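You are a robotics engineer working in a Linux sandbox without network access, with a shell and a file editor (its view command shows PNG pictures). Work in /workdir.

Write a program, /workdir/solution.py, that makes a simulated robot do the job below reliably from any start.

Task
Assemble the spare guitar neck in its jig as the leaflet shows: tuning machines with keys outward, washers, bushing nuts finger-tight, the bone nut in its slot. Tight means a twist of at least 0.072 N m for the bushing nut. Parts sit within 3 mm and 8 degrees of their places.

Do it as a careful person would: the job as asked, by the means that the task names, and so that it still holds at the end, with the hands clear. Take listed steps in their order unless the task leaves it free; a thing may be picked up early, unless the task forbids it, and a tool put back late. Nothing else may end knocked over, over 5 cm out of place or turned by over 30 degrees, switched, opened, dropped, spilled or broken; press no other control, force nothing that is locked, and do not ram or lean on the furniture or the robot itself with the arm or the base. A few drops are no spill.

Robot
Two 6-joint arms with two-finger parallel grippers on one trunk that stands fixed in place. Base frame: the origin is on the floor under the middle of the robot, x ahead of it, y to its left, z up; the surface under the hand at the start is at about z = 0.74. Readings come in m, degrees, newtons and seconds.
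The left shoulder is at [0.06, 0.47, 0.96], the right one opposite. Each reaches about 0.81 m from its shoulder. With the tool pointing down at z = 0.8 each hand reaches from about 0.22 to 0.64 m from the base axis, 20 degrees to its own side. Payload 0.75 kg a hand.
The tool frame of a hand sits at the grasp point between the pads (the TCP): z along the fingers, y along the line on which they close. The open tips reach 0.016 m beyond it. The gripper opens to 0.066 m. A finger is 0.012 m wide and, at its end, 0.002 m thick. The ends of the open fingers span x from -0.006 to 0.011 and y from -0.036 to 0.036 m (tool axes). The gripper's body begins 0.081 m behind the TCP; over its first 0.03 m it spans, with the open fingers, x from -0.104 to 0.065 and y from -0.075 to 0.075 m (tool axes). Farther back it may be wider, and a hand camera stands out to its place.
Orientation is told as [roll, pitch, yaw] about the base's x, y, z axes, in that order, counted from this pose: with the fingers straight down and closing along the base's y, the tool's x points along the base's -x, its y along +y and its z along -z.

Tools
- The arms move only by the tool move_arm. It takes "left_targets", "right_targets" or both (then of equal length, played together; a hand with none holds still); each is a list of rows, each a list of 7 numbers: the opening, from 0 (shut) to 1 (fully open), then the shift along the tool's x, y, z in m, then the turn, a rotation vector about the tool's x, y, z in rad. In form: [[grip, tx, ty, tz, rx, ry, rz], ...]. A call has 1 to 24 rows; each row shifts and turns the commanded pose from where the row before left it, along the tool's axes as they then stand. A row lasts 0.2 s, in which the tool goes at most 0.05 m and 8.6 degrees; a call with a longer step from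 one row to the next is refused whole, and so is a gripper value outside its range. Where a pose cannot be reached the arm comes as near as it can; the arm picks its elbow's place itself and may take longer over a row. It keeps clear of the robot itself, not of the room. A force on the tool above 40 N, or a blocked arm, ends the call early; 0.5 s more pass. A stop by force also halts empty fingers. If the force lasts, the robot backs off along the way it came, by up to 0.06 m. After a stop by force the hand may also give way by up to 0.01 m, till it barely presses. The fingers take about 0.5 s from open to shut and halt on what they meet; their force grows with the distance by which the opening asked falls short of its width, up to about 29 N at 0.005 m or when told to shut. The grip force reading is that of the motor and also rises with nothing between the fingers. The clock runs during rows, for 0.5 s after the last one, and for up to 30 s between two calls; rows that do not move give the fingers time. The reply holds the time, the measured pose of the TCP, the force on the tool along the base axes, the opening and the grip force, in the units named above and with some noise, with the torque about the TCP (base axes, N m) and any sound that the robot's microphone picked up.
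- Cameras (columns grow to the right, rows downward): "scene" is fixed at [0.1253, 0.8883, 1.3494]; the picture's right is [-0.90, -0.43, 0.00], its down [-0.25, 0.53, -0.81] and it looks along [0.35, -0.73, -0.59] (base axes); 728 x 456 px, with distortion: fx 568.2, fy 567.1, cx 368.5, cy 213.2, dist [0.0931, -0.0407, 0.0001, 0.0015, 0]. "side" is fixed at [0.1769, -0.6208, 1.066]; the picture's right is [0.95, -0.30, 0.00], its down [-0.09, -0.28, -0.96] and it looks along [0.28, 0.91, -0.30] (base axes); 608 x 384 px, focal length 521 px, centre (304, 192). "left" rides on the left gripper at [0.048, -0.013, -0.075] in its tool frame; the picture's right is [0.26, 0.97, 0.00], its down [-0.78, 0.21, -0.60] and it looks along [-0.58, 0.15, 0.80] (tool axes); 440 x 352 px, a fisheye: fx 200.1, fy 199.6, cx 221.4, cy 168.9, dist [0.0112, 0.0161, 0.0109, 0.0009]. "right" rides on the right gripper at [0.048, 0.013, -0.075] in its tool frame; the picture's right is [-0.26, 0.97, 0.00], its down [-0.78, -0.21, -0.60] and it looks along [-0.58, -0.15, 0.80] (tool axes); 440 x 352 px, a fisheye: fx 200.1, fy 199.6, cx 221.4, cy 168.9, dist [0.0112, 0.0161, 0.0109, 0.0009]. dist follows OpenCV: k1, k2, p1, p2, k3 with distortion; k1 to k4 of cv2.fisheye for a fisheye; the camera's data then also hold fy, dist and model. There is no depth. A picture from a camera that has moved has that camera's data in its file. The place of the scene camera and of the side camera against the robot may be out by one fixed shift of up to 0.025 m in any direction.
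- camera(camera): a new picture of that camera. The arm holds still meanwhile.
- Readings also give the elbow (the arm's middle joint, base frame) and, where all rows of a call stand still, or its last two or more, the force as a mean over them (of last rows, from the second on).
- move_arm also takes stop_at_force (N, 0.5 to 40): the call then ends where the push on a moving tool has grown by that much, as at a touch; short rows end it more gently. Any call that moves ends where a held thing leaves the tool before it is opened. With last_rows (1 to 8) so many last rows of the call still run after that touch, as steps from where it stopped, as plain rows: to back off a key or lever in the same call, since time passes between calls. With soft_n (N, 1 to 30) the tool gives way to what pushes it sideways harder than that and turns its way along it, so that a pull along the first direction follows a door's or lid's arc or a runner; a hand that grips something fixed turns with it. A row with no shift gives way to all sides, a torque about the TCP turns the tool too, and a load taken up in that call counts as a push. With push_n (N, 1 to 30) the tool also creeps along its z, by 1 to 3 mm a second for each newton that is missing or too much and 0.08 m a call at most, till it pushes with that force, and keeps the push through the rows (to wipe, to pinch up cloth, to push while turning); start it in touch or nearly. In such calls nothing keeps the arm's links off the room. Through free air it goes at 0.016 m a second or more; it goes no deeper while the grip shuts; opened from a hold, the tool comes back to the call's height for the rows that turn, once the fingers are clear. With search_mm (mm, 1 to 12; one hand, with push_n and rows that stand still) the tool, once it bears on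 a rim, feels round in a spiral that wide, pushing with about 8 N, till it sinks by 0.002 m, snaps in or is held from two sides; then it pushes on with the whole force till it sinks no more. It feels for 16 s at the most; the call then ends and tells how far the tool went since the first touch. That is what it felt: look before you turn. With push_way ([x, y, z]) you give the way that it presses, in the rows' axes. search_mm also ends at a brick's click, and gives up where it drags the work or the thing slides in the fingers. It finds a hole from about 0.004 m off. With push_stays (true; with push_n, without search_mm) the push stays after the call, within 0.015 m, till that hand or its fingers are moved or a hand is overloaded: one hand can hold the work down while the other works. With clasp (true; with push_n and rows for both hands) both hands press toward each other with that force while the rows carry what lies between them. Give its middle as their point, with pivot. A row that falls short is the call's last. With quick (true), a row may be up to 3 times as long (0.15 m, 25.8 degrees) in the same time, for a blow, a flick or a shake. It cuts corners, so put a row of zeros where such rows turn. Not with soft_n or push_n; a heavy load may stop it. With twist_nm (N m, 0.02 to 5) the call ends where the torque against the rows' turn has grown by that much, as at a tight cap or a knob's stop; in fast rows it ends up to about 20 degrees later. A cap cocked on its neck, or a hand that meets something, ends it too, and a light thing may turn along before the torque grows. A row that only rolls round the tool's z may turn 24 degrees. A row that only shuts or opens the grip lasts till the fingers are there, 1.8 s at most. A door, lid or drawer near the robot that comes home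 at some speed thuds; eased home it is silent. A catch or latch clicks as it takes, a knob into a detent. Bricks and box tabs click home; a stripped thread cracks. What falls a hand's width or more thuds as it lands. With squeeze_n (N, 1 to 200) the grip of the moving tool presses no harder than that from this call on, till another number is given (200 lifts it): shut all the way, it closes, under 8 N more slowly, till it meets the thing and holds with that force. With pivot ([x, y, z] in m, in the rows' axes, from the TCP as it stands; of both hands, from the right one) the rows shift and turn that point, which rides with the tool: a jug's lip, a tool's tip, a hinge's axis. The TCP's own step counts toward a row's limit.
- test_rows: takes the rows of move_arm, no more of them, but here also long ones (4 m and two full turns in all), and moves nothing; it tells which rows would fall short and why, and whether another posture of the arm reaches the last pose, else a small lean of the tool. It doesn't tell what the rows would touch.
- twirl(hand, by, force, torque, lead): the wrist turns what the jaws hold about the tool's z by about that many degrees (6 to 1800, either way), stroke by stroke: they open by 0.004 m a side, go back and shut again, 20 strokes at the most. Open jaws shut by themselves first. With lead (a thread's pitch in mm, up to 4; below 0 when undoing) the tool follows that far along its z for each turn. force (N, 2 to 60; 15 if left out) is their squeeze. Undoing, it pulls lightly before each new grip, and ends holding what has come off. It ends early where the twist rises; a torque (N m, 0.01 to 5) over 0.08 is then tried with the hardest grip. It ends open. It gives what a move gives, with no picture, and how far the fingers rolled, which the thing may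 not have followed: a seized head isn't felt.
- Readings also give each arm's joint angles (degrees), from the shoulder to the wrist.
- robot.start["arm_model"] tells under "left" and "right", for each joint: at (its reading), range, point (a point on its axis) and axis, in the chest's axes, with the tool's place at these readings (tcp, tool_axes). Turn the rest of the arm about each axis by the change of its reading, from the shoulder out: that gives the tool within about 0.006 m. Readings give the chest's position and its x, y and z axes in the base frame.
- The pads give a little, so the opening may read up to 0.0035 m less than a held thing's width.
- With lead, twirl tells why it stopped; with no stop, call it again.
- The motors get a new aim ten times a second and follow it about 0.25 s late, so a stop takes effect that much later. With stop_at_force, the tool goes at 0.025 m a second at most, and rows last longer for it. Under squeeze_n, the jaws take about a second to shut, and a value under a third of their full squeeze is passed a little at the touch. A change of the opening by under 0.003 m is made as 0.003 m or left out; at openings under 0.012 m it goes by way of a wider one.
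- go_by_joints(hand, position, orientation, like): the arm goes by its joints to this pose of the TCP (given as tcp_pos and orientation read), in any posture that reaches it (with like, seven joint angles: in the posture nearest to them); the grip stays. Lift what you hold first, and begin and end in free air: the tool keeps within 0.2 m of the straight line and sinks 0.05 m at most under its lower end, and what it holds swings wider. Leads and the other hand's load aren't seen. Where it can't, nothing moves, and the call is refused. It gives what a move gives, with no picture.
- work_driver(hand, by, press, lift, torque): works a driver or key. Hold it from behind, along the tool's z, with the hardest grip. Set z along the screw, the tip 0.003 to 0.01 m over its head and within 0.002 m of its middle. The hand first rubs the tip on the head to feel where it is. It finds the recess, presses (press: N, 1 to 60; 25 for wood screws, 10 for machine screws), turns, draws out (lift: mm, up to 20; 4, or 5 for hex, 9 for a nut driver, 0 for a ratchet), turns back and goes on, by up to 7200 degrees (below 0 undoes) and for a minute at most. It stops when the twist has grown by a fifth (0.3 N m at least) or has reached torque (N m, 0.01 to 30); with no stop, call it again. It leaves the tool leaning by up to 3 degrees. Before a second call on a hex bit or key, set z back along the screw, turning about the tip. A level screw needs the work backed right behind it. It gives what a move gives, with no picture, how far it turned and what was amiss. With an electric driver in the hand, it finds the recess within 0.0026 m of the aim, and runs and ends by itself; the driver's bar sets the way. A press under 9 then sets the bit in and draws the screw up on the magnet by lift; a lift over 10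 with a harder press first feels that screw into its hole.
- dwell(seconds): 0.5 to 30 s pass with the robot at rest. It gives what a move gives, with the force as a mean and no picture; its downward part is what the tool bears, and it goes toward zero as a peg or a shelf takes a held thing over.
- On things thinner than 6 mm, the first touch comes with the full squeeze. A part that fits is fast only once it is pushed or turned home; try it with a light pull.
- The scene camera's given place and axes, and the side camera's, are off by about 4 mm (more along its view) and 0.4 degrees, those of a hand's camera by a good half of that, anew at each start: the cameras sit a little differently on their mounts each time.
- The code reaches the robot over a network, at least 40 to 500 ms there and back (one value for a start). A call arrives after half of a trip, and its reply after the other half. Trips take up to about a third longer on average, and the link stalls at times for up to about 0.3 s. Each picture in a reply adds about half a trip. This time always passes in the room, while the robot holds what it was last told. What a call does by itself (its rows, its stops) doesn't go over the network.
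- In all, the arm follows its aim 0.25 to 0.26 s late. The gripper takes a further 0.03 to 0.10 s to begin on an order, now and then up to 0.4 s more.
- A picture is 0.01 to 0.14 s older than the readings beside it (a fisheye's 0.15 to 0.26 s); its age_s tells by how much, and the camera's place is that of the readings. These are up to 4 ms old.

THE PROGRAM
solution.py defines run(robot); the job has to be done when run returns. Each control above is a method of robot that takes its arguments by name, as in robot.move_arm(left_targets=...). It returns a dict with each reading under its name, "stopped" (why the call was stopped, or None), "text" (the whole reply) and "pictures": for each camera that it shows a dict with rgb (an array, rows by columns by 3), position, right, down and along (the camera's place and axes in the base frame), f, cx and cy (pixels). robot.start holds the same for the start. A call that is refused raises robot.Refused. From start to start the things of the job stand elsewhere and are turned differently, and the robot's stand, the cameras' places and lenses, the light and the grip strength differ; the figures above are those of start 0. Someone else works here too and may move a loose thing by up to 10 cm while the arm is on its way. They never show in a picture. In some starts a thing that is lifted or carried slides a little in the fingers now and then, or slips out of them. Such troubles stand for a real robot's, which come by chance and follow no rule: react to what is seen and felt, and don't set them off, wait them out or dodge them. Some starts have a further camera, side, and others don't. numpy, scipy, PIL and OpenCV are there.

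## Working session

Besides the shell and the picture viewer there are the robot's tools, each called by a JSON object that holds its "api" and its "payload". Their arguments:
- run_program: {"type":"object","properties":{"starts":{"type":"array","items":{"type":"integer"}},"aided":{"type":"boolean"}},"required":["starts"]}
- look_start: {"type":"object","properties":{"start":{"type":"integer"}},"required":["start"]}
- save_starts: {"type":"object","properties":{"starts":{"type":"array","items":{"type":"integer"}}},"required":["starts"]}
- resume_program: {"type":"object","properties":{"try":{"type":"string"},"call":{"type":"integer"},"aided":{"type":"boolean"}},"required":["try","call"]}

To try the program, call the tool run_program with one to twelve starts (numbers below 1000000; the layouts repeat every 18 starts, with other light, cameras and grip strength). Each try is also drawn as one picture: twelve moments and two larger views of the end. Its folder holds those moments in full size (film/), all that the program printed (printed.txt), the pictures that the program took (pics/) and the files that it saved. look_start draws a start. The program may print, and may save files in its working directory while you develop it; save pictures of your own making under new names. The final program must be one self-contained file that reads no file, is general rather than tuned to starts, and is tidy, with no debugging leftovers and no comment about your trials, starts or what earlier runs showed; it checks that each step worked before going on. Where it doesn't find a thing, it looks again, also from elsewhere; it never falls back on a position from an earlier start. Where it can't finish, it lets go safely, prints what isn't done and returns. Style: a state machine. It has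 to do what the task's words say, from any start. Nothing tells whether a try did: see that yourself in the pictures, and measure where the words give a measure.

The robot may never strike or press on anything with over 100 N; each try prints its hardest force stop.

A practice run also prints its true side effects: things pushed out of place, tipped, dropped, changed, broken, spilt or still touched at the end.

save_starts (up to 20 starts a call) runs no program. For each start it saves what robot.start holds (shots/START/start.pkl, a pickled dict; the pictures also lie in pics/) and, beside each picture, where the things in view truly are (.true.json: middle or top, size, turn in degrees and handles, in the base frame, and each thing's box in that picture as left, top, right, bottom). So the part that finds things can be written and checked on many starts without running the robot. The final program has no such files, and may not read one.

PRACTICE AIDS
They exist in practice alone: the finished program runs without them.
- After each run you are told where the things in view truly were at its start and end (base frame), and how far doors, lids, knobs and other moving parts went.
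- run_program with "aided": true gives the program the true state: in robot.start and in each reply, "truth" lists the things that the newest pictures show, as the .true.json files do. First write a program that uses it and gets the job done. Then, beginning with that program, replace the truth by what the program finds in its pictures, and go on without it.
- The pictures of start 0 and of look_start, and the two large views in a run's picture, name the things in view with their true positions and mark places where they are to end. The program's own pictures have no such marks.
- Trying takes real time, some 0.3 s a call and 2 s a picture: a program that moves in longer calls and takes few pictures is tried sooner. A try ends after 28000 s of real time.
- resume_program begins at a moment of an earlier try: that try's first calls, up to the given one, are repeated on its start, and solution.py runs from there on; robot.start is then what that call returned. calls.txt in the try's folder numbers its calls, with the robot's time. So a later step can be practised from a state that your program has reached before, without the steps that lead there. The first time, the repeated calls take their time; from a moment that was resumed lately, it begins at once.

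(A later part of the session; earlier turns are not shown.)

{"api": "run_program", "payload": {"starts": [378,380,381,385,388,393,390,379,383,391,394,386]}}

```text
start 378: the program ran to its end; ended at 3953 s after 1954 calls; force stops 0; side effects: none; picture: runs/066_start378/film.png
truly, at the start (base frame, m): guitar neck middle [0.633, 0.215, 0.775], turned -90.0 degrees; tuning machine middle [0.39, 0.483, 0.76], turned 97.0 degrees; washer middle [0.383, 0.117, 0.749], turned -96.0 degrees; tuning machine middle [0.358, 0.346, 0.76], turned -98.0 degrees; washer middle [0.375, 0.076, 0.749], turned -71.0 degrees; tuning machine middle [0.436, 0.217, 0.76], turned 27.0 degrees; washer middle [0.403, 0.043, 0.757], turned -90.0 degrees; tuning machine middle [0.403, 0.398, 0.76], turned -80.0 degrees; washer middle [0.403, 0.007, 0.757], turned -90.0 degrees; tuning machine middle [0.433, 0.559, 0.76], turned -110.0 degrees; washer middle [0.363, -0.029, 0.749], turned -91.0 degrees; tuning machine middle [0.347, 0.27, 0.76], turned -62.0 degrees; washer middle [0.403, -0.065, 0.757], turned -90.0 degrees; bone nut middle [0.383, -0.103, 0.76], turned -90.0 degrees; bushing nut middle [0.364, 0.44, 0.746], turned 124.0 degrees; bushing nut middle [0.604, 0.255, 0.746], turned -33.0 degrees
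truly, at the end (base frame, m): guitar neck middle [0.517, 0.215, 0.783], turned -90.0 degrees; tuning machine middle [0.554, -0.065, 0.78], turned -91.0 degrees; washer middle [0.494, 0.015, 0.786], turned -124.0 degrees; tuning machine middle [0.48, -0.025, 0.78], turned 89.0 degrees; washer middle [0.54, 0.015, 0.786], turned -122.0 degrees; tuning machine middle [0.554, -0.025, 0.78], turned -90.0 degrees; washer middle [0.54, -0.025, 0.786], turned -93.0 degrees; tuning machine middle [0.48, 0.015, 0.78], turned 89.0 degrees; washer middle [0.494, -0.025, 0.786], turned -87.0 degrees; tuning machine middle [0.48, -0.065, 0.78], turned 89.0 degrees; washer middle [0.493, -0.065, 0.786], turned -65.0 degrees; tuning machine middle [0.554, 0.015, 0.78], turned -91.0 degrees; washer middle [0.54, -0.065, 0.786], turned -103.0 degrees; bone nut middle [0.516, 0.072, 0.795], turned -90.0 degrees; bushing nut middle [0.54, 0.015, 0.785], turned 80.0 degrees; bushing nut middle [0.494, -0.025, 0.785], turned -47.0 degrees
In state machines: stopped in row 5 (right hand): the held thing left the tool; the commanded pose is now the measured one
In state machines: a tuning machine is not where it was
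In state machines: a tuning machine does not stand flat in its pocket
In state washers: the fingers have missed a washer
In state washers: the fingers have missed a washer
In state washers: no loose washer is in sight

start 380: the program ran to its end; ended at 3549 s after 1873 calls; force stops 0; side effects: none; picture: runs/066_start380/film.png
truly, at the start (base frame, m): guitar neck middle [0.633, 0.215, 0.775], turned -90.0 degrees; tuning machine middle [0.459, 0.32, 0.76], turned 166.0 degrees; washer middle [0.371, 0.088, 0.749], turned -89.0 degrees; tuning machine middle [0.376, 0.385, 0.76], turned -135.0 degrees; washer middle [0.391, 0.125, 0.749], turned -81.0 degrees; tuning machine middle [0.354, 0.177, 0.76], turned 60.0 degrees; washer middle [0.376, 0.043, 0.749], turned -78.0 degrees; tuning machine middle [0.37, 0.453, 0.76], turned -117.0 degrees; washer middle [0.416, 0.065, 0.749], turned -91.0 degrees; tuning machine middle [0.422, 0.254, 0.76], turned -86.0 degrees; washer middle [0.378, 0.008, 0.749], turned -98.0 degrees; tuning machine middle [0.453, 0.123, 0.76], turned 140.0 degrees; washer middle [0.38, -0.042, 0.749], turned -77.0 degrees; bone nut middle [0.383, -0.103, 0.76], turned -90.0 degrees; bushing nut middle [0.58, 0.347, 0.746], turned 11.0 degrees; bushing nut middle [0.46, -0.03, 0.746], turned -96.0 degrees
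truly, at the end (base frame, m): guitar neck middle [0.517, 0.215, 0.783], turned -90.0 degrees; tuning machine middle [0.554, -0.025, 0.78], turned -90.0 degrees; washer middle [0.54, 0.015, 0.786], turned -5.0 degrees; tuning machine middle [0.48, 0.015, 0.78], turned 89.0 degrees; washer middle [0.494, -0.025, 0.786], turned -108.0 degrees; tuning machine middle [0.48, -0.025, 0.78], turned 89.0 degrees; washer middle [0.54, -0.025, 0.786], turned 132.0 degrees; tuning machine middle [0.554, -0.065, 0.78], turned -91.0 degrees; washer middle [0.494, 0.015, 0.786], turned -103.0 degrees; tuning machine middle [0.554, 0.015, 0.78], turned -91.0 degrees; tuning machine middle [0.48, -0.065, 0.78], turned 89.0 degrees; bone nut middle [0.518, 0.072, 0.795], turned -90.0 degrees; bushing nut middle [0.54, 0.015, 0.785], turned 136.0 degrees; bushing nut middle [0.54, -0.025, 0.785], turned -140.0 degrees; bushing nut middle [0.54, -0.065, 0.785], turned 161.0 degrees; bushing nut middle [0.494, -0.025, 0.785], turned -162.0 degrees
In state neck: the neck is not where it should be
In state nuts: a bushing nut is not where it was

start 381: the program ran to its end; ended at 3747 s after 1791 calls; force stops 0; side effects: none; picture: runs/066_start381/film.png
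truly, at the start (base frame, m): guitar neck middle [0.633, 0.215, 0.775], turned -90.0 degrees; tuning machine middle [0.361, 0.183, 0.76], turned -16.0 degrees; washer middle [0.375, 0.114, 0.749], turned -88.0 degrees; tuning machine middle [0.363, 0.528, 0.76], turned 124.0 degrees; washer middle [0.403, 0.079, 0.757], turned -90.0 degrees; tuning machine middle [0.426, 0.384, 0.76], turned 155.0 degrees; washer middle [0.389, 0.042, 0.749], turned -95.0 degrees; tuning machine middle [0.421, 0.225, 0.76], turned -149.0 degrees; washer middle [0.403, 0.007, 0.757], turned -90.0 degrees; tuning machine middle [0.443, 0.023, 0.76], turned -178.0 degrees; washer middle [0.403, -0.029, 0.757], turned -90.0 degrees; tuning machine middle [0.423, 0.321, 0.76], turned -118.0 degrees; washer middle [0.392, -0.063, 0.753], turned -95.0 degrees; bone nut middle [0.383, -0.103, 0.76], turned -90.0 degrees; bushing nut middle [0.403, -0.168, 0.746], turned 104.0 degrees; bushing nut middle [0.429, 0.281, 0.746], turned 23.0 degrees
truly, at the end (base frame, m): guitar neck middle [0.516, 0.215, 0.783], turned -90.0 degrees; tuning machine middle [0.554, -0.025, 0.78], turned -90.0 degrees; washer middle [0.494, -0.025, 0.786], turned -135.0 degrees; tuning machine middle [0.554, 0.014, 0.78], turned -91.0 degrees; washer middle [0.54, 0.015, 0.786], turned -173.0 degrees; tuning machine middle [0.554, -0.065, 0.78], turned -91.0 degrees; washer middle [0.494, 0.015, 0.786], turned 11.0 degrees; tuning machine middle [0.48, -0.025, 0.78], turned 89.0 degrees; washer middle [0.54, -0.065, 0.786], turned -139.0 degrees; tuning machine middle [0.48, -0.065, 0.78], turned 89.0 degrees; tuning machine middle [0.48, 0.015, 0.78], turned 89.0 degrees; washer middle [0.54, -0.025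, 0.786], turned 131.0 degrees; bone nut middle [0.516, 0.072, 0.795], turned -90.0 degrees; bushing nut middle [0.494, -0.025, 0.785], turned 0.0 degrees; bushing nut middle [0.494, 0.015, 0.785], turned -53.0 degrees; bushing nut middle [0.54, 0.015, 0.785], turned 132.0 degrees
In state machines: a tuning machine does not go into its pocket
In state washers: the fingers have missed a washer
In state nuts: a bushing nut is not where it was

start 385: the program ran to its end; ended at 3520 s after 1792 calls; force stops 0; side effects: none; picture: runs/066_start385/film.png
truly, at the start (base frame, m): guitar neck middle [0.633, 0.215, 0.775], turned -90.0 degrees; tuning machine middle [0.422, 0.442, 0.76], turned 97.0 degrees; washer middle [0.378, 0.119, 0.749], turned -95.0 degrees; tuning machine middle [0.416, 0.359, 0.76], turned -131.0 degrees; washer middle [0.415, 0.077, 0.753], turned -92.0 degrees; tuning machine middle [0.391, 0.517, 0.76], turned 130.0 degrees; washer middle [0.375, 0.086, 0.749], turned -77.0 degrees; tuning machine middle [0.446, 0.537, 0.76], turned -2.0 degrees; washer middle [0.375, 0.004, 0.749], turned -103.0 degrees; tuning machine middle [0.4, 0.263, 0.76], turned 43.0 degrees; washer middle [0.403, -0.029, 0.757], turned -90.0 degrees; tuning machine middle [0.45, 0.026, 0.76], turned 73.0 degrees; washer middle [0.416, -0.061, 0.749], turned -91.0 degrees; bone nut middle [0.383, -0.103, 0.76], turned -90.0 degrees; bushing nut middle [0.374, -0.055, 0.754], turned 89.0 degrees; bushing nut middle [0.348, 0.348, 0.746], turned 157.0 degrees
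truly, at the end (base frame, m): guitar neck middle [0.517, 0.215, 0.783], turned -90.0 degrees; tuning machine middle [0.48, -0.065, 0.78], turned 89.0 degrees; washer middle [0.494, 0.015, 0.786], turned -154.0 degrees; tuning machine middle [0.48, -0.025, 0.78], turned 89.0 degrees; washer middle [0.54, 0.015, 0.786], turned -159.0 degrees; tuning machine middle [0.554, -0.025, 0.78], turned -90.0 degrees; washer middle [0.494, -0.025, 0.786], turned -149.0 degrees; tuning machine middle [0.554, -0.065, 0.78], turned -91.0 degrees; tuning machine middle [0.554, 0.015, 0.78], turned -91.0 degrees; washer middle [0.54, -0.025, 0.786], turned -134.0 degrees; tuning machine middle [0.48, 0.015, 0.78], turned 89.0 degrees; washer middle [0.494, -0.065, 0.786], turned 131.0 degrees; bone nut middle [0.517, 0.072, 0.795], turned -90.0 degrees; bushing nut middle [0.494, -0.065, 0.785], turned 58.0 degrees; bushing nut middle [0.54, 0.015, 0.785], turned 152.0 degrees; bushing nut middle [0.54, -0.065, 0.785], turned 62.0 degrees
In state nuts: no loose bushing nut is in sight
In state nuts: no loose bushing nut is in sight
In state nuts: no loose bushing nut is in sight

start 388: the program ran to its end; ended at 3689 s after 1758 calls; force stops 0; side effects: none; picture: runs/066_start388/film.png
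truly, at the start (base frame, m): guitar neck middle [0.633, 0.215, 0.775], turned -90.0 degrees; tuning machine middle [0.456, 0.459, 0.76], turned -153.0 degrees; washer middle [0.416, 0.125, 0.749], turned -92.0 degrees; tuning machine middle [0.358, 0.525, 0.76], turned 109.0 degrees; washer middle [0.388, 0.092, 0.749], turned -82.0 degrees; tuning machine middle [0.39, 0.467, 0.76], turned 117.0 degrees; washer middle [0.377, 0.054, 0.749], turned -85.0 degrees; tuning machine middle [0.424, 0.36, 0.76], turned -66.0 degrees; washer middle [0.389, 0.009, 0.749], turned -87.0 degrees; tuning machine middle [0.44, 0.295, 0.76], turned -1.0 degrees; washer middle [0.389, -0.028, 0.749], turned -82.0 degrees; tuning machine middle [0.449, 0.211, 0.76], turned 108.0 degrees; washer middle [0.38, -0.063, 0.749], turned -77.0 degrees; bone nut middle [0.384, -0.103, 0.76], turned -90.0 degrees; bushing nut middle [0.391, 0.283, 0.746], turned -50.0 degrees; bushing nut middle [0.579, 0.302, 0.746], turned -30.0 degrees
truly, at the end (base frame, m): guitar neck middle [0.516, 0.214, 0.783], turned -90.0 degrees; tuning machine middle [0.554, -0.025, 0.78], turned -90.0 degrees; washer middle [0.54, 0.015, 0.786], turned -147.0 degrees; tuning machine middle [0.554, 0.015, 0.78], turned -91.0 degrees; washer middle [0.494, 0.015, 0.786], turned -114.0 degrees; tuning machine middle [0.554, -0.065, 0.78], turned -91.0 degrees; washer middle [0.54, -0.025, 0.786], turned -175.0 degrees; tuning machine middle [0.48, -0.025, 0.78], turned 89.0 degrees; washer middle [0.54, -0.065, 0.786], turned -59.0 degrees; tuning machine middle [0.48, 0.015, 0.78], turned 89.0 degrees; washer middle [0.494, -0.025, 0.786], turned -67.0 degrees; tuning machine middle [0.48, -0.065, 0.78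], turned 89.0 degrees; washer middle [0.494, -0.065, 0.786], turned -72.0 degrees; bone nut middle [0.516, 0.072, 0.795], turned -90.0 degrees; bushing nut middle [0.494, -0.025, 0.785], turned -177.0 degrees; bushing nut middle [0.494, 0.015, 0.785], turned 7.0 degrees

start 393: the program ran to its end; ended at 3914 s after 1785 calls; force stops 1, the hardest at 40 N; side effects: none; picture: runs/066_start393/film.png
truly, at the start (base frame, m): guitar neck middle [0.633, 0.215, 0.775], turned -90.0 degrees; tuning machine middle [0.386, 0.544, 0.76], turned 133.0 degrees; washer middle [0.38, 0.121, 0.749], turned -104.0 degrees; tuning machine middle [0.415, 0.351, 0.76], turned -79.0 degrees; washer middle [0.403, 0.079, 0.757], turned -90.0 degrees; tuning machine middle [0.341, 0.303, 0.76], turned 73.0 degrees; washer middle [0.367, 0.056, 0.749], turned -87.0 degrees; tuning machine middle [0.346, 0.43, 0.76], turned 123.0 degrees; washer middle [0.378, 0.016, 0.749], turned -80.0 degrees; tuning machine middle [0.42, 0.276, 0.76], turned -156.0 degrees; washer middle [0.413, -0.024, 0.753], turned -82.0 degrees; tuning machine middle [0.416, 0.204, 0.76], turned 38.0 degrees; washer middle [0.415, -0.057, 0.749], turned -90.0 degrees; bone nut middle [0.383, -0.103, 0.76], turned -90.0 degrees; bushing nut middle [0.569, 0.315, 0.746], turned -49.0 degrees; bushing nut middle [0.569, 0.271, 0.746], turned 178.0 degrees
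truly, at the end (base frame, m): guitar neck middle [0.516, 0.215, 0.783], turned -90.0 degrees; tuning machine middle [0.554, 0.015, 0.78], turned -91.0 degrees; washer middle [0.494, -0.025, 0.786], turned -166.0 degrees; tuning machine middle [0.554, -0.065, 0.78], turned -91.0 degrees; washer middle [0.54, -0.025, 0.786], turned -93.0 degrees; tuning machine middle [0.48, -0.065, 0.78], turned 89.0 degrees; washer middle [0.494, 0.015, 0.786], turned -58.0 degrees; tuning machine middle [0.554, -0.025, 0.78], turned -90.0 degrees; washer middle [0.54, -0.065, 0.786], turned -81.0 degrees; tuning machine middle [0.48, -0.025, 0.78], turned 89.0 degrees; washer middle [0.54, 0.015, 0.786], turned -78.0 degrees; tuning machine middle [0.48, 0.015, 0.78], turned 89.0 degrees; washer middle [0.493, -0.065, 0.786], turned -92.0 degrees; bone nut middle [0.516, 0.072, 0.795], turned -90.0 degrees; bushing nut middle [0.494, 0.015, 0.785], turned 20.0 degrees; bushing nut middle [0.494, -0.065, 0.785], turned -21.0 degrees
In state machines: a bushing nut is not where it was
In state machines: the fingers have lost a tuning machine
In state machines: a tuning machine does not go into its pocket
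In state recover: the fingers have lost a tuning machine

start 390: the program ran to its end; ended at 3527 s after 1721 calls; force stops 0; side effects: none; picture: runs/066_start390/film.png
truly, at the start (base frame, m): guitar neck middle [0.633, 0.215, 0.775], turned -90.0 degrees; tuning machine middle [0.349, 0.547, 0.76], turned -159.0 degrees; washer middle [0.406, 0.128, 0.749], turned -99.0 degrees; tuning machine middle [0.378, 0.429, 0.76], turned 170.0 degrees; washer middle [0.384, 0.093, 0.749], turned -99.0 degrees; tuning machine middle [0.427, 0.509, 0.76], turned -51.0 degrees; washer middle [0.378, 0.042, 0.749], turned -64.0 degrees; tuning machine middle [0.418, 0.276, 0.76], turned -39.0 degrees; washer middle [0.391, 0.008, 0.753], turned -97.0 degrees; tuning machine middle [0.339, 0.342, 0.76], turned -32.0 degrees; washer middle [0.403, -0.029, 0.757], turned -90.0 degrees; tuning machine middle [0.462, 0.11, 0.76], turned -180.0 degrees; washer middle [0.377, -0.068, 0.749], turned -59.0 degrees; bone nut middle [0.383, -0.103, 0.76], turned -90.0 degrees; bushing nut middle [0.589, 0.363, 0.746], turned 70.0 degrees; bushing nut middle [0.421, 0.192, 0.746], turned 21.0 degrees
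truly, at the end (base frame, m): guitar neck middle [0.517, 0.215, 0.783], turned -90.0 degrees; tuning machine middle [0.554, -0.065, 0.78], turned -91.0 degrees; washer middle [0.494, -0.025, 0.786], turned -70.0 degrees; tuning machine middle [0.48, 0.015, 0.78], turned 89.0 degrees; washer middle [0.54, 0.015, 0.786], turned -114.0 degrees; tuning machine middle [0.48, -0.065, 0.78], turned 89.0 degrees; washer middle [0.494, 0.015, 0.786], turned -59.0 degrees; tuning machine middle [0.48, -0.025, 0.78], turned 88.0 degrees; washer middle [0.54, -0.025, 0.786], turned 115.0 degrees; tuning machine middle [0.554, 0.015, 0.78], turned -91.0 degrees; tuning machine middle [0.554, -0.025, 0.78], turned -90.0 degrees; bone nut middle [0.517, 0.072, 0.795], turned -90.0 degrees; bushing nut middle [0.494, -0.025, 0.785], turned 105.0 degrees; bushing nut middle [0.494, 0.015, 0.785], turned -59.0 degrees; bushing nut middle [0.54, 0.015, 0.785], turned 68.0 degrees; bushing nut middle [0.54, -0.025, 0.785], turned 14.0 degrees
In state nuts: the fingers have lost a bushing nut

start 379: the program ran to its end; ended at 3416 s after 1647 calls; force stops 0; side effects: none; picture: runs/066_start379/film.png
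truly, at the start (base frame, m): guitar neck middle [0.633, 0.215, 0.775], turned -90.0 degrees; tuning machine middle [0.374, 0.491, 0.76], turned -99.0 degrees; washer middle [0.407, 0.128, 0.749], turned -88.0 degrees; tuning machine middle [0.338, 0.353, 0.76], turned 160.0 degrees; washer middle [0.382, 0.087, 0.749], turned -95.0 degrees; tuning machine middle [0.407, 0.416, 0.76], turned 86.0 degrees; washer middle [0.376, 0.044, 0.749], turned -96.0 degrees; tuning machine middle [0.398, 0.328, 0.76], turned -163.0 degrees; washer middle [0.372, -0.011, 0.749], turned -92.0 degrees; tuning machine middle [0.366, 0.255, 0.76], turned -134.0 degrees; washer middle [0.417, -0.026, 0.749], turned -90.0 degrees; tuning machine middle [0.461, 0.479, 0.76], turned -169.0 degrees; washer middle [0.377, -0.071, 0.749], turned -81.0 degrees; bone nut middle [0.383, -0.103, 0.76], turned -90.0 degrees; bushing nut middle [0.458, 0.282, 0.746], turned 149.0 degrees; bushing nut middle [0.58, 0.096, 0.746], turned -104.0 degrees
truly, at the end (base frame, m): guitar neck middle [0.516, 0.214, 0.783], turned -90.0 degrees; tuning machine middle [0.48, 0.015, 0.78], turned 89.0 degrees; washer middle [0.494, -0.025, 0.786], turned -49.0 degrees; tuning machine middle [0.554, -0.025, 0.78], turned -90.0 degrees; washer middle [0.54, 0.015, 0.786], turned -119.0 degrees; tuning machine middle [0.554, 0.015, 0.78], turned -91.0 degrees; washer middle [0.494, 0.015, 0.786], turned -125.0 degrees; tuning machine middle [0.554, -0.065, 0.78], turned -91.0 degrees; washer middle [0.54, -0.065, 0.786], turned -160.0 degrees; tuning machine middle [0.48, -0.025, 0.78], turned 89.0 degrees; washer middle [0.494, -0.065, 0.786], turned -81.0 degrees; tuning machine middle [0.48, -0.065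, 0.78], turned 89.0 degrees; washer middle [0.54, -0.025, 0.786], turned -38.0 degrees; bone nut middle [0.516, 0.072, 0.795], turned -90.0 degrees; bushing nut middle [0.54, 0.015, 0.785], turned 33.0 degrees; bushing nut middle [0.494, 0.015, 0.785], turned -163.0 degrees
In state machines: a tuning machine is not where it was

start 383: the program ran to its end; ended at 3675 s after 1832 calls; force stops 0; side effects: none; picture: runs/066_start383/film.png
truly, at the start (base frame, m): guitar neck middle [0.533, 0.115, 0.775], turned -90.0 degrees; tuning machine middle [0.33, 0.478, 0.76], turned -96.0 degrees; washer middle [0.284, 0.026, 0.749], turned -83.0 degrees; tuning machine middle [0.256, 0.248, 0.76], turned 80.0 degrees; washer middle [0.279, -0.012, 0.749], turned -98.0 degrees; tuning machine middle [0.352, 0.238, 0.76], turned 43.0 degrees; washer middle [0.316, -0.043, 0.749], turned -92.0 degrees; tuning machine middle [0.244, 0.38, 0.76], turned 63.0 degrees; washer middle [0.282, -0.087, 0.749], turned -103.0 degrees; tuning machine middle [0.239, 0.116, 0.76], turned -135.0 degrees; washer middle [0.286, -0.124, 0.749], turned -84.0 degrees; tuning machine middle [0.323, 0.099, 0.76], turned -112.0 degrees; washer middle [0.273, -0.162, 0.749], turned -88.0 degrees; bone nut middle [0.283, -0.203, 0.76], turned -90.0 degrees; bushing nut middle [0.469, 0.01, 0.746], turned 115.0 degrees; bushing nut middle [0.269, -0.229, 0.754], turned -174.0 degrees
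truly, at the end (base frame, m): guitar neck middle [0.416, 0.115, 0.783], turned -90.0 degrees; tuning machine middle [0.454, -0.085, 0.78], turned -91.0 degrees; washer middle [0.394, -0.125, 0.786], turned -174.0 degrees; tuning machine middle [0.454, -0.165, 0.78], turned -91.0 degrees; washer middle [0.44, -0.085, 0.786], turned -101.0 degrees; tuning machine middle [0.38, -0.085, 0.78], turned 89.0 degrees; washer middle [0.394, -0.165, 0.786], turned -73.0 degrees; tuning machine middle [0.454, -0.125, 0.78], turned -90.0 degrees; washer middle [0.44, -0.125, 0.786], turned -64.0 degrees; tuning machine middle [0.38, -0.125, 0.78], turned 89.0 degrees; washer middle [0.44, -0.165, 0.786], turned -30.0 degrees; tuning machine middle [0.38, -0.165, 0.78], turned 89.0 degrees; washer middle [0.394, -0.085, 0.786], turned -84.0 degrees; bone nut middle [0.416, -0.028, 0.795], turned -90.0 degrees; bushing nut middle [0.44, -0.085, 0.785], turned 53.0 degrees; bushing nut middle [0.394, -0.085, 0.785], turned 129.0 degrees
In state machines: a tuning machine is not where it was
In state nuts: no loose bushing nut is in sight
In state nuts: the fingers do not get down round a bushing nut

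start 391: the program ran to its end; ended at 3740 s after 1711 calls; force stops 0; side effects: none; picture: runs/066_start391/film.png
truly, at the start (base frame, m): guitar neck middle [0.583, 0.115, 0.775], turned -90.0 degrees; tuning machine middle [0.34, 0.323, 0.76], turned 84.0 degrees; washer middle [0.364, 0.018, 0.753], turned -84.0 degrees; tuning machine middle [0.319, 0.394, 0.76], turned -53.0 degrees; washer middle [0.353, -0.021, 0.757], turned -90.0 degrees; tuning machine middle [0.293, 0.243, 0.76], turned -87.0 degrees; washer middle [0.326, -0.056, 0.749], turned -107.0 degrees; tuning machine middle [0.406, 0.277, 0.76], turned 163.0 degrees; washer middle [0.353, -0.093, 0.757], turned -90.0 degrees; tuning machine middle [0.314, 0.139, 0.76], turned 100.0 degrees; washer middle [0.353, -0.129, 0.757], turned -90.0 degrees; tuning machine middle [0.401, -0.141, 0.76], turned 131.0 degrees; washer middle [0.327, -0.167, 0.749], turned -91.0 degrees; bone nut middle [0.333, -0.203, 0.76], turned -90.0 degrees; bushing nut middle [0.535, 0.158, 0.746], turned 179.0 degrees; bushing nut middle [0.395, 0.044, 0.746], turned -138.0 degrees
truly, at the end (base frame, m): guitar neck middle [0.467, 0.115, 0.783], turned -90.0 degrees; tuning machine middle [0.504, -0.125, 0.78], turned -90.0 degrees; washer middle [0.444, -0.165, 0.786], turned 67.0 degrees; tuning machine middle [0.504, -0.085, 0.78], turned -91.0 degrees; washer middle [0.444, -0.125, 0.786], turned -94.0 degrees; tuning machine middle [0.43, -0.085, 0.78], turned 89.0 degrees; washer middle [0.49, -0.125, 0.786], turned -88.0 degrees; tuning machine middle [0.504, -0.165, 0.78], turned -91.0 degrees; tuning machine middle [0.43, -0.164, 0.78], turned 89.0 degrees; washer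 middle [0.49, -0.165, 0.786], turned -106.0 degrees; tuning machine middle [0.43, -0.125, 0.78], turned 89.0 degrees; washer middle [0.444, -0.085, 0.786], turned -60.0 degrees; bone nut middle [0.467, -0.028, 0.795], turned -90.0 degrees; bushing nut middle [0.444, -0.125, 0.785], turned -7.0 degrees; bushing nut middle [0.444, -0.165, 0.785], turned -47.0 degrees; bushing nut middle [0.444, -0.085, 0.785], turned -47.0 degrees
In state washers: stopped in row 9 (right hand): the held thing left the tool; the commanded pose is now the measured one
In state washers: stopped in row 3 (right hand): the held thing left the tool; the commanded pose is now the measured one

start 394: the program ran to its end; ended at 2469 s after 1377 calls; force stops 0; side effects: none; picture: runs/066_start394/film.png
truly, at the start (base frame, m): guitar neck middle [0.583, 0.115, 0.775], turned -90.0 degrees; tuning machine middle [0.326, 0.403, 0.76], turned -12.0 degrees; washer middle [0.335, 0.013, 0.749], turned -100.0 degrees; tuning machine middle [0.337, 0.337, 0.76], turned -141.0 degrees; washer middle [0.333, -0.022, 0.749], turned -91.0 degrees; tuning machine middle [0.341, 0.28, 0.76], turned -81.0 degrees; washer middle [0.321, -0.079, 0.749], turned -101.0 degrees; tuning machine middle [0.321, 0.218, 0.76], turned -111.0 degrees; washer middle [0.353, -0.093, 0.757], turned -90.0 degrees; tuning machine middle [0.4, 0.366, 0.76], turned 122.0 degrees; washer middle [0.364, -0.13, 0.753], turned -96.0 degrees; tuning machine middle [0.372, 0.14, 0.76], turned -118.0 degrees; washer middle [0.323, -0.169, 0.749], turned -96.0 degrees; bone nut middle [0.333, -0.203, 0.76], turned -90.0 degrees; bushing nut middle [0.347, 0.048, 0.754], turned -90.0 degrees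; bushing nut middle [0.412, -0.075, 0.746], turned -26.0 degrees
truly, at the end (base frame, m): guitar neck middle [0.467, 0.115, 0.783], turned -90.0 degrees; tuning machine middle [0.504, -0.085, 0.78], turned -90.0 degrees; washer middle [0.49, -0.124, 0.786], turned -86.0 degrees; tuning machine middle [0.504, -0.165, 0.78], turned -91.0 degrees; washer middle [0.49, -0.084, 0.786], turned -73.0 degrees; tuning machine middle [0.43, -0.085, 0.78], turned 90.0 degrees; washer middle [0.443, -0.125, 0.786], turned -88.0 degrees; tuning machine middle [0.43, -0.125, 0.78], turned 90.0 degrees; washer middle [0.444, -0.086, 0.786], turned -93.0 degrees; tuning machine middle [0.504, -0.125, 0.78], turned -90.0 degrees; washer middle [0.365, -0.126, 0.756], turned -30.0 degrees; tuning machine middle [0.43, -0.165, 0.78], turned 90.0 degrees; washer middle [0.489, -0.163, 0.786], turned -36.0 degrees; bone nut middle [0.333, -0.203, 0.76], turned -90.0 degrees; bushing nut middle [0.347, 0.048, 0.754], turned -90.0 degrees; bushing nut middle [0.403, 0.014, 0.746], turned -85.0 degrees
In state machines: a tuning machine is not where it was
In state washers: stopped in row 3 (right hand): the held thing left the tool; the commanded pose is now the measured one
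In state washers: the fingers have missed a washer
In state washers: no loose washer is in sight
In state washers: no washer can be brought to its place
In state washers: no loose washer is in sight
In state washers: no loose washer is in sight
In state washers: no loose washer is in sight
In state washers: no loose washer is in sight
In state washers: no loose washer is in sight
In state washers: no loose washer is in sight
In state washers: no loose washer is in sight
In state washers: no loose washer is in sight
In state washers: no loose washer is in sight
Not done: a washer is not on its post
Not done: a bushing nut is not tight
Not done: a bushing nut is not tight
Not done: a bushing nut is not tight
Not done: a bushing nut is not tight
Not done: a bushing nut is not tight
Not done: a bushing nut is not tight
Not done: a bone nut is not in its slot

start 386: the program ran to its end; ended at 3540 s after 1671 calls; force stops 0; side effects: none; picture: runs/066_start386/film.png
truly, at the start (base frame, m): guitar neck middle [0.583, 0.115, 0.775], turned -90.0 degrees; tuning machine middle [0.312, 0.288, 0.76], turned -155.0 degrees; washer middle [0.318, -0.011, 0.749], turned -86.0 degrees; tuning machine middle [0.374, 0.444, 0.76], turned 46.0 degrees; washer middle [0.321, -0.049, 0.749], turned -85.0 degrees; tuning machine middle [0.33, 0.369, 0.76], turned 160.0 degrees; washer middle [0.353, -0.057, 0.757], turned -90.0 degrees; tuning machine middle [0.319, 0.175, 0.76], turned -75.0 degrees; washer middle [0.335, -0.091, 0.749], turned -85.0 degrees; tuning machine middle [0.395, 0.152, 0.76], turned -24.0 degrees; washer middle [0.321, -0.146, 0.749], turned -99.0 degrees; tuning machine middle [0.326, 0.1, 0.76], turned -138.0 degrees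; washer middle [0.365, -0.158, 0.749], turned -88.0 degrees; bone nut middle [0.333, -0.203, 0.76], turned -90.0 degrees; bushing nut middle [0.537, 0.246, 0.746], turned 31.0 degrees; bushing nut middle [0.4, -0.055, 0.746], turned -107.0 degrees
truly, at the end (base frame, m): guitar neck middle [0.467, 0.115, 0.783], turned -90.0 degrees; tuning machine middle [0.504, -0.165, 0.78], turned -91.0 degrees; tuning machine middle [0.504, -0.085, 0.78], turned -91.0 degrees; washer middle [0.444, -0.165, 0.786], turned -68.0 degrees; tuning machine middle [0.504, -0.125, 0.78], turned -90.0 degrees; tuning machine middle [0.43, -0.085, 0.78], turned 89.0 degrees; washer middle [0.49, -0.125, 0.786], turned -42.0 degrees; tuning machine middle [0.43, -0.125, 0.78], turned 88.0 degrees; washer middle [0.444, -0.125, 0.786], turned -153.0 degrees; tuning machine middle [0.43, -0.165, 0.78], turned 89.0 degrees; washer middle [0.49, -0.165, 0.786], turned -70.0 degrees; bone nut middle [0.467, -0.028, 0.795], turned -90.0 degrees; bushing nut middle [0.444, -0.085, 0.785], turned 89.0 degrees; bushing nut middle [0.49, -0.125, 0.785], turned -59.0 degrees; bushing nut middle [0.444, -0.165, 0.785], turned -130.0 degrees; bushing nut middle [0.444, -0.125, 0.785], turned -124.0 degrees
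In state machines: the fingers have lost a tuning machine
In state machines: stopped in row 5 (left hand): the held thing left the tool; the commanded pose is now the measured one
In state washers: the fingers have missed a washer
```

```bash
cd /workdir && wc -l src/*.py && ls runs/066_start394 | head -30 && tail -80 runs/066_start394/debug.txt | cut -c1-220
```

```text
   220 src/a_geometry.py
   294 src/b_kit.py
   292 src/c_hand.py
   330 src/d_arm.py
   340 src/e_parts.py
   356 src/f_shop.py
   322 src/g_skills.py
   163 src/h_neck.py
   175 src/i_fasten.py
    61 src/j_bone.py
   136 src/k_survey.py
    93 src/l_finder.py
   129 src/m_job.py
  2911 total
calls.txt
debug.txt
film
film.png
log.pkl
pics
printed.txt
solution.py
state_1012.pkl
state_1072.pkl
state_1133.pkl
state_1193.pkl
state_1253.pkl
state_1313.pkl
state_1374.pkl
state_180.pkl
state_20.pkl
state_230.pkl
state_293.pkl
state_354.pkl
state_409.pkl
state_413.pkl
state_418.pkl
state_434.pkl
state_482.pkl
state_642.pkl
state_65.pkl
state_665.pkl
state_687.pkl
state_705.pkl
679 in hand [ 0.4 -0.2  0.2  0.   0.   0. ] 168 177
681 hover [-1.3  0.9  1.2]
683 over (-0.8, 0.6) [-1.3 -0.3 -6. ]
687 washer (23.0, 0.0) [-0.5  0.4 -0.3] 109
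687 == state (11, 'washers', 0) t=1300
687 fetch washer [-146.7   46.5    7.7] 0 (23.0, -40.0) right 0 None
689 sight washer [ 0.1  0.  -0.  -0.  -0.  -0. ] 1.7
691 sight washer [-0.1  0.2 -0.  -0.  -0.  -0. ] 1.35
701 landed [0.3 0.3 0.2]
703 picked [1.7 0.6 0.7] 14.4
705 TROUBLE washers Stopped('stopped in row 3 (right hand): the held thing left the tool; the commanded pose is now the measured one')
705 == state (11, 'recover', 1) t=1322
709 == state (11, 'search', 1) t=1328
713 found washer [-146.1   45.9    7.7] 0 177
713 == state (11, 'orient', 1) t=1335
713 fetch washer [-144.3  -44.1    7.7] 0 (23.0, -40.0) right 0 None
715 sight washer [ 0.2 -0.1 -0.   0.  -0.   0. ] 1.85
717 sight washer [ 0.   0.5 -0.  -0.   0.   0. ] 1.09
721 landed [ 0.3 -0.2 -0.1]
723 picked [ 0.7  0.1 -0. ] 14.7
725 in hand [ 0.7  0.   0.4 -0.  -0.  -0. ] 133 135
728 in hand [-0. -0. -0. -0.  0.  0.] 194 204
730 hover [-1.1  0.7  1.5]
732 over (-0.8, 0.6) [-0.9 -0.5 -5.9]
736 washer (23.0, -40.0) [-0.4  1.2  0.1] 118
736 == state (10, 'washers', 0) t=1369
736 fetch washer [-114.2   32.1   16. ] 0 (-23.0, 40.0) right 0 None
738 sight washer [-0.5 -0.9 -0.  -0.   0.  -0. ] 1.09
740 sight washer [ 0.4  0.5 -0.  -0.   0.   0. ] 1.35
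744 landed [-0.3  0.2 -1.8]
746 picked [-0.  -0.8 -1.6] 14.4
748 in hand [ 0.3  0.1  0.2 -0.  -0.  -0. ] 163 170
750 in hand [ 0.1  0.1  0.1  0.   0.  -0. ] 177 183
752 hover [-1.3 -0.3  0.8]
754 over (-0.8, 0.6) [-1.2  0.7 -6. ]
758 washer (-23.0, 40.0) [-0.4 -2.4  0. ] 123
758 == state (9, 'washers', 0) t=1398
758 fetch washer [-103.3   -5.1   12.3] 35 (-23.0, 0.0) right -15 None
760 sight washer [-0.9  0.1 -0.6  5.   4.5 -0.5] 1.29
762 sight washer [ 0.1  0.  -0.   0.3 -2.1  3.4] 1.13
768 landed [ 0.4 -0.3 -0.8]
770 picked [ 1.6 -4.3  3.5] 0.9
771 TROUBLE washers Trouble('the fingers have missed a washer')
771 == state (9, 'recover', 1) t=1417
776 == state (9, 'search', 1) t=1424
792 == state (9, 'orient', 1) t=1446
792 fetch washer [-146.1   45.9    7.7] 0 (-23.0, 0.0) right 0 None
794 sight washer [-0.1  0.  -0.  -0.   0.   0. ] 1.47
796 sight washer [-0.  -0.1 -0.   0.   0.  -0. ] 1.23
800 landed [ 0.6 -0.  -0.1]
802 picked [0.3 0.4 0. ] 14.4
804 in hand [ 0.3 -0.   0.1  0.  -0.  -0. ] 170 179
806 in hand [ 0.2  0.1  0.1  0.   0.  -0. ] 168 171
808 hover [-0.3  1.1  1.5]
810 over (-0.8, 0.6) [-1.   0.2 -5.5]
814 washer (-23.0, 0.0) [-0.5 -0.2  0.3] 125
814 == state (8, 'washers', 0) t=1479
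814 TROUBLE washers Missing('no loose washer is in sight')
873 found washer [56.6 10.1  0. ] 0 80
873 == state (8, 'machines', 1) t=1566
873 TROUBLE washers Trouble('no washer can be brought to its place')
875 == state (8, 'search', 2) t=1588
892 == state (8, 'orient', 2) t=1614
892 TROUBLE washers Missing('no loose washer is in sight')
952 == state (8, 'machines', 3) t=1705
952 TROUBLE washers Missing('no loose washer is in sight')
1012 == state (8, 'machines', 4) t=1813
1012 TROUBLE washers Missing('no loose washer is in sight')
1072 == state (8, 'machines', 5) t=1917
1072 TROUBLE washers Missing('no loose washer is in sight')
1133 == state (8, 'machines', 6) t=2022
1133 TROUBLE washers Missing('no loose washer is in sight')
1193 == state (8, 'machines', 7) t=2130
1193 TROUBLE washers Missing('no loose washer is in sight')
1253 == state (8, 'machines', 8) t=2237
1253 TROUBLE washers Missing('no loose washer is in sight')
1313 == state (8, 'machines', 9) t=2343
1313 TROUBLE washers Missing('no loose washer is in sight')
1374 == state (8, 'machines', 10) t=2448
1374 TROUBLE washers Missing('no loose washer is in sight')
```

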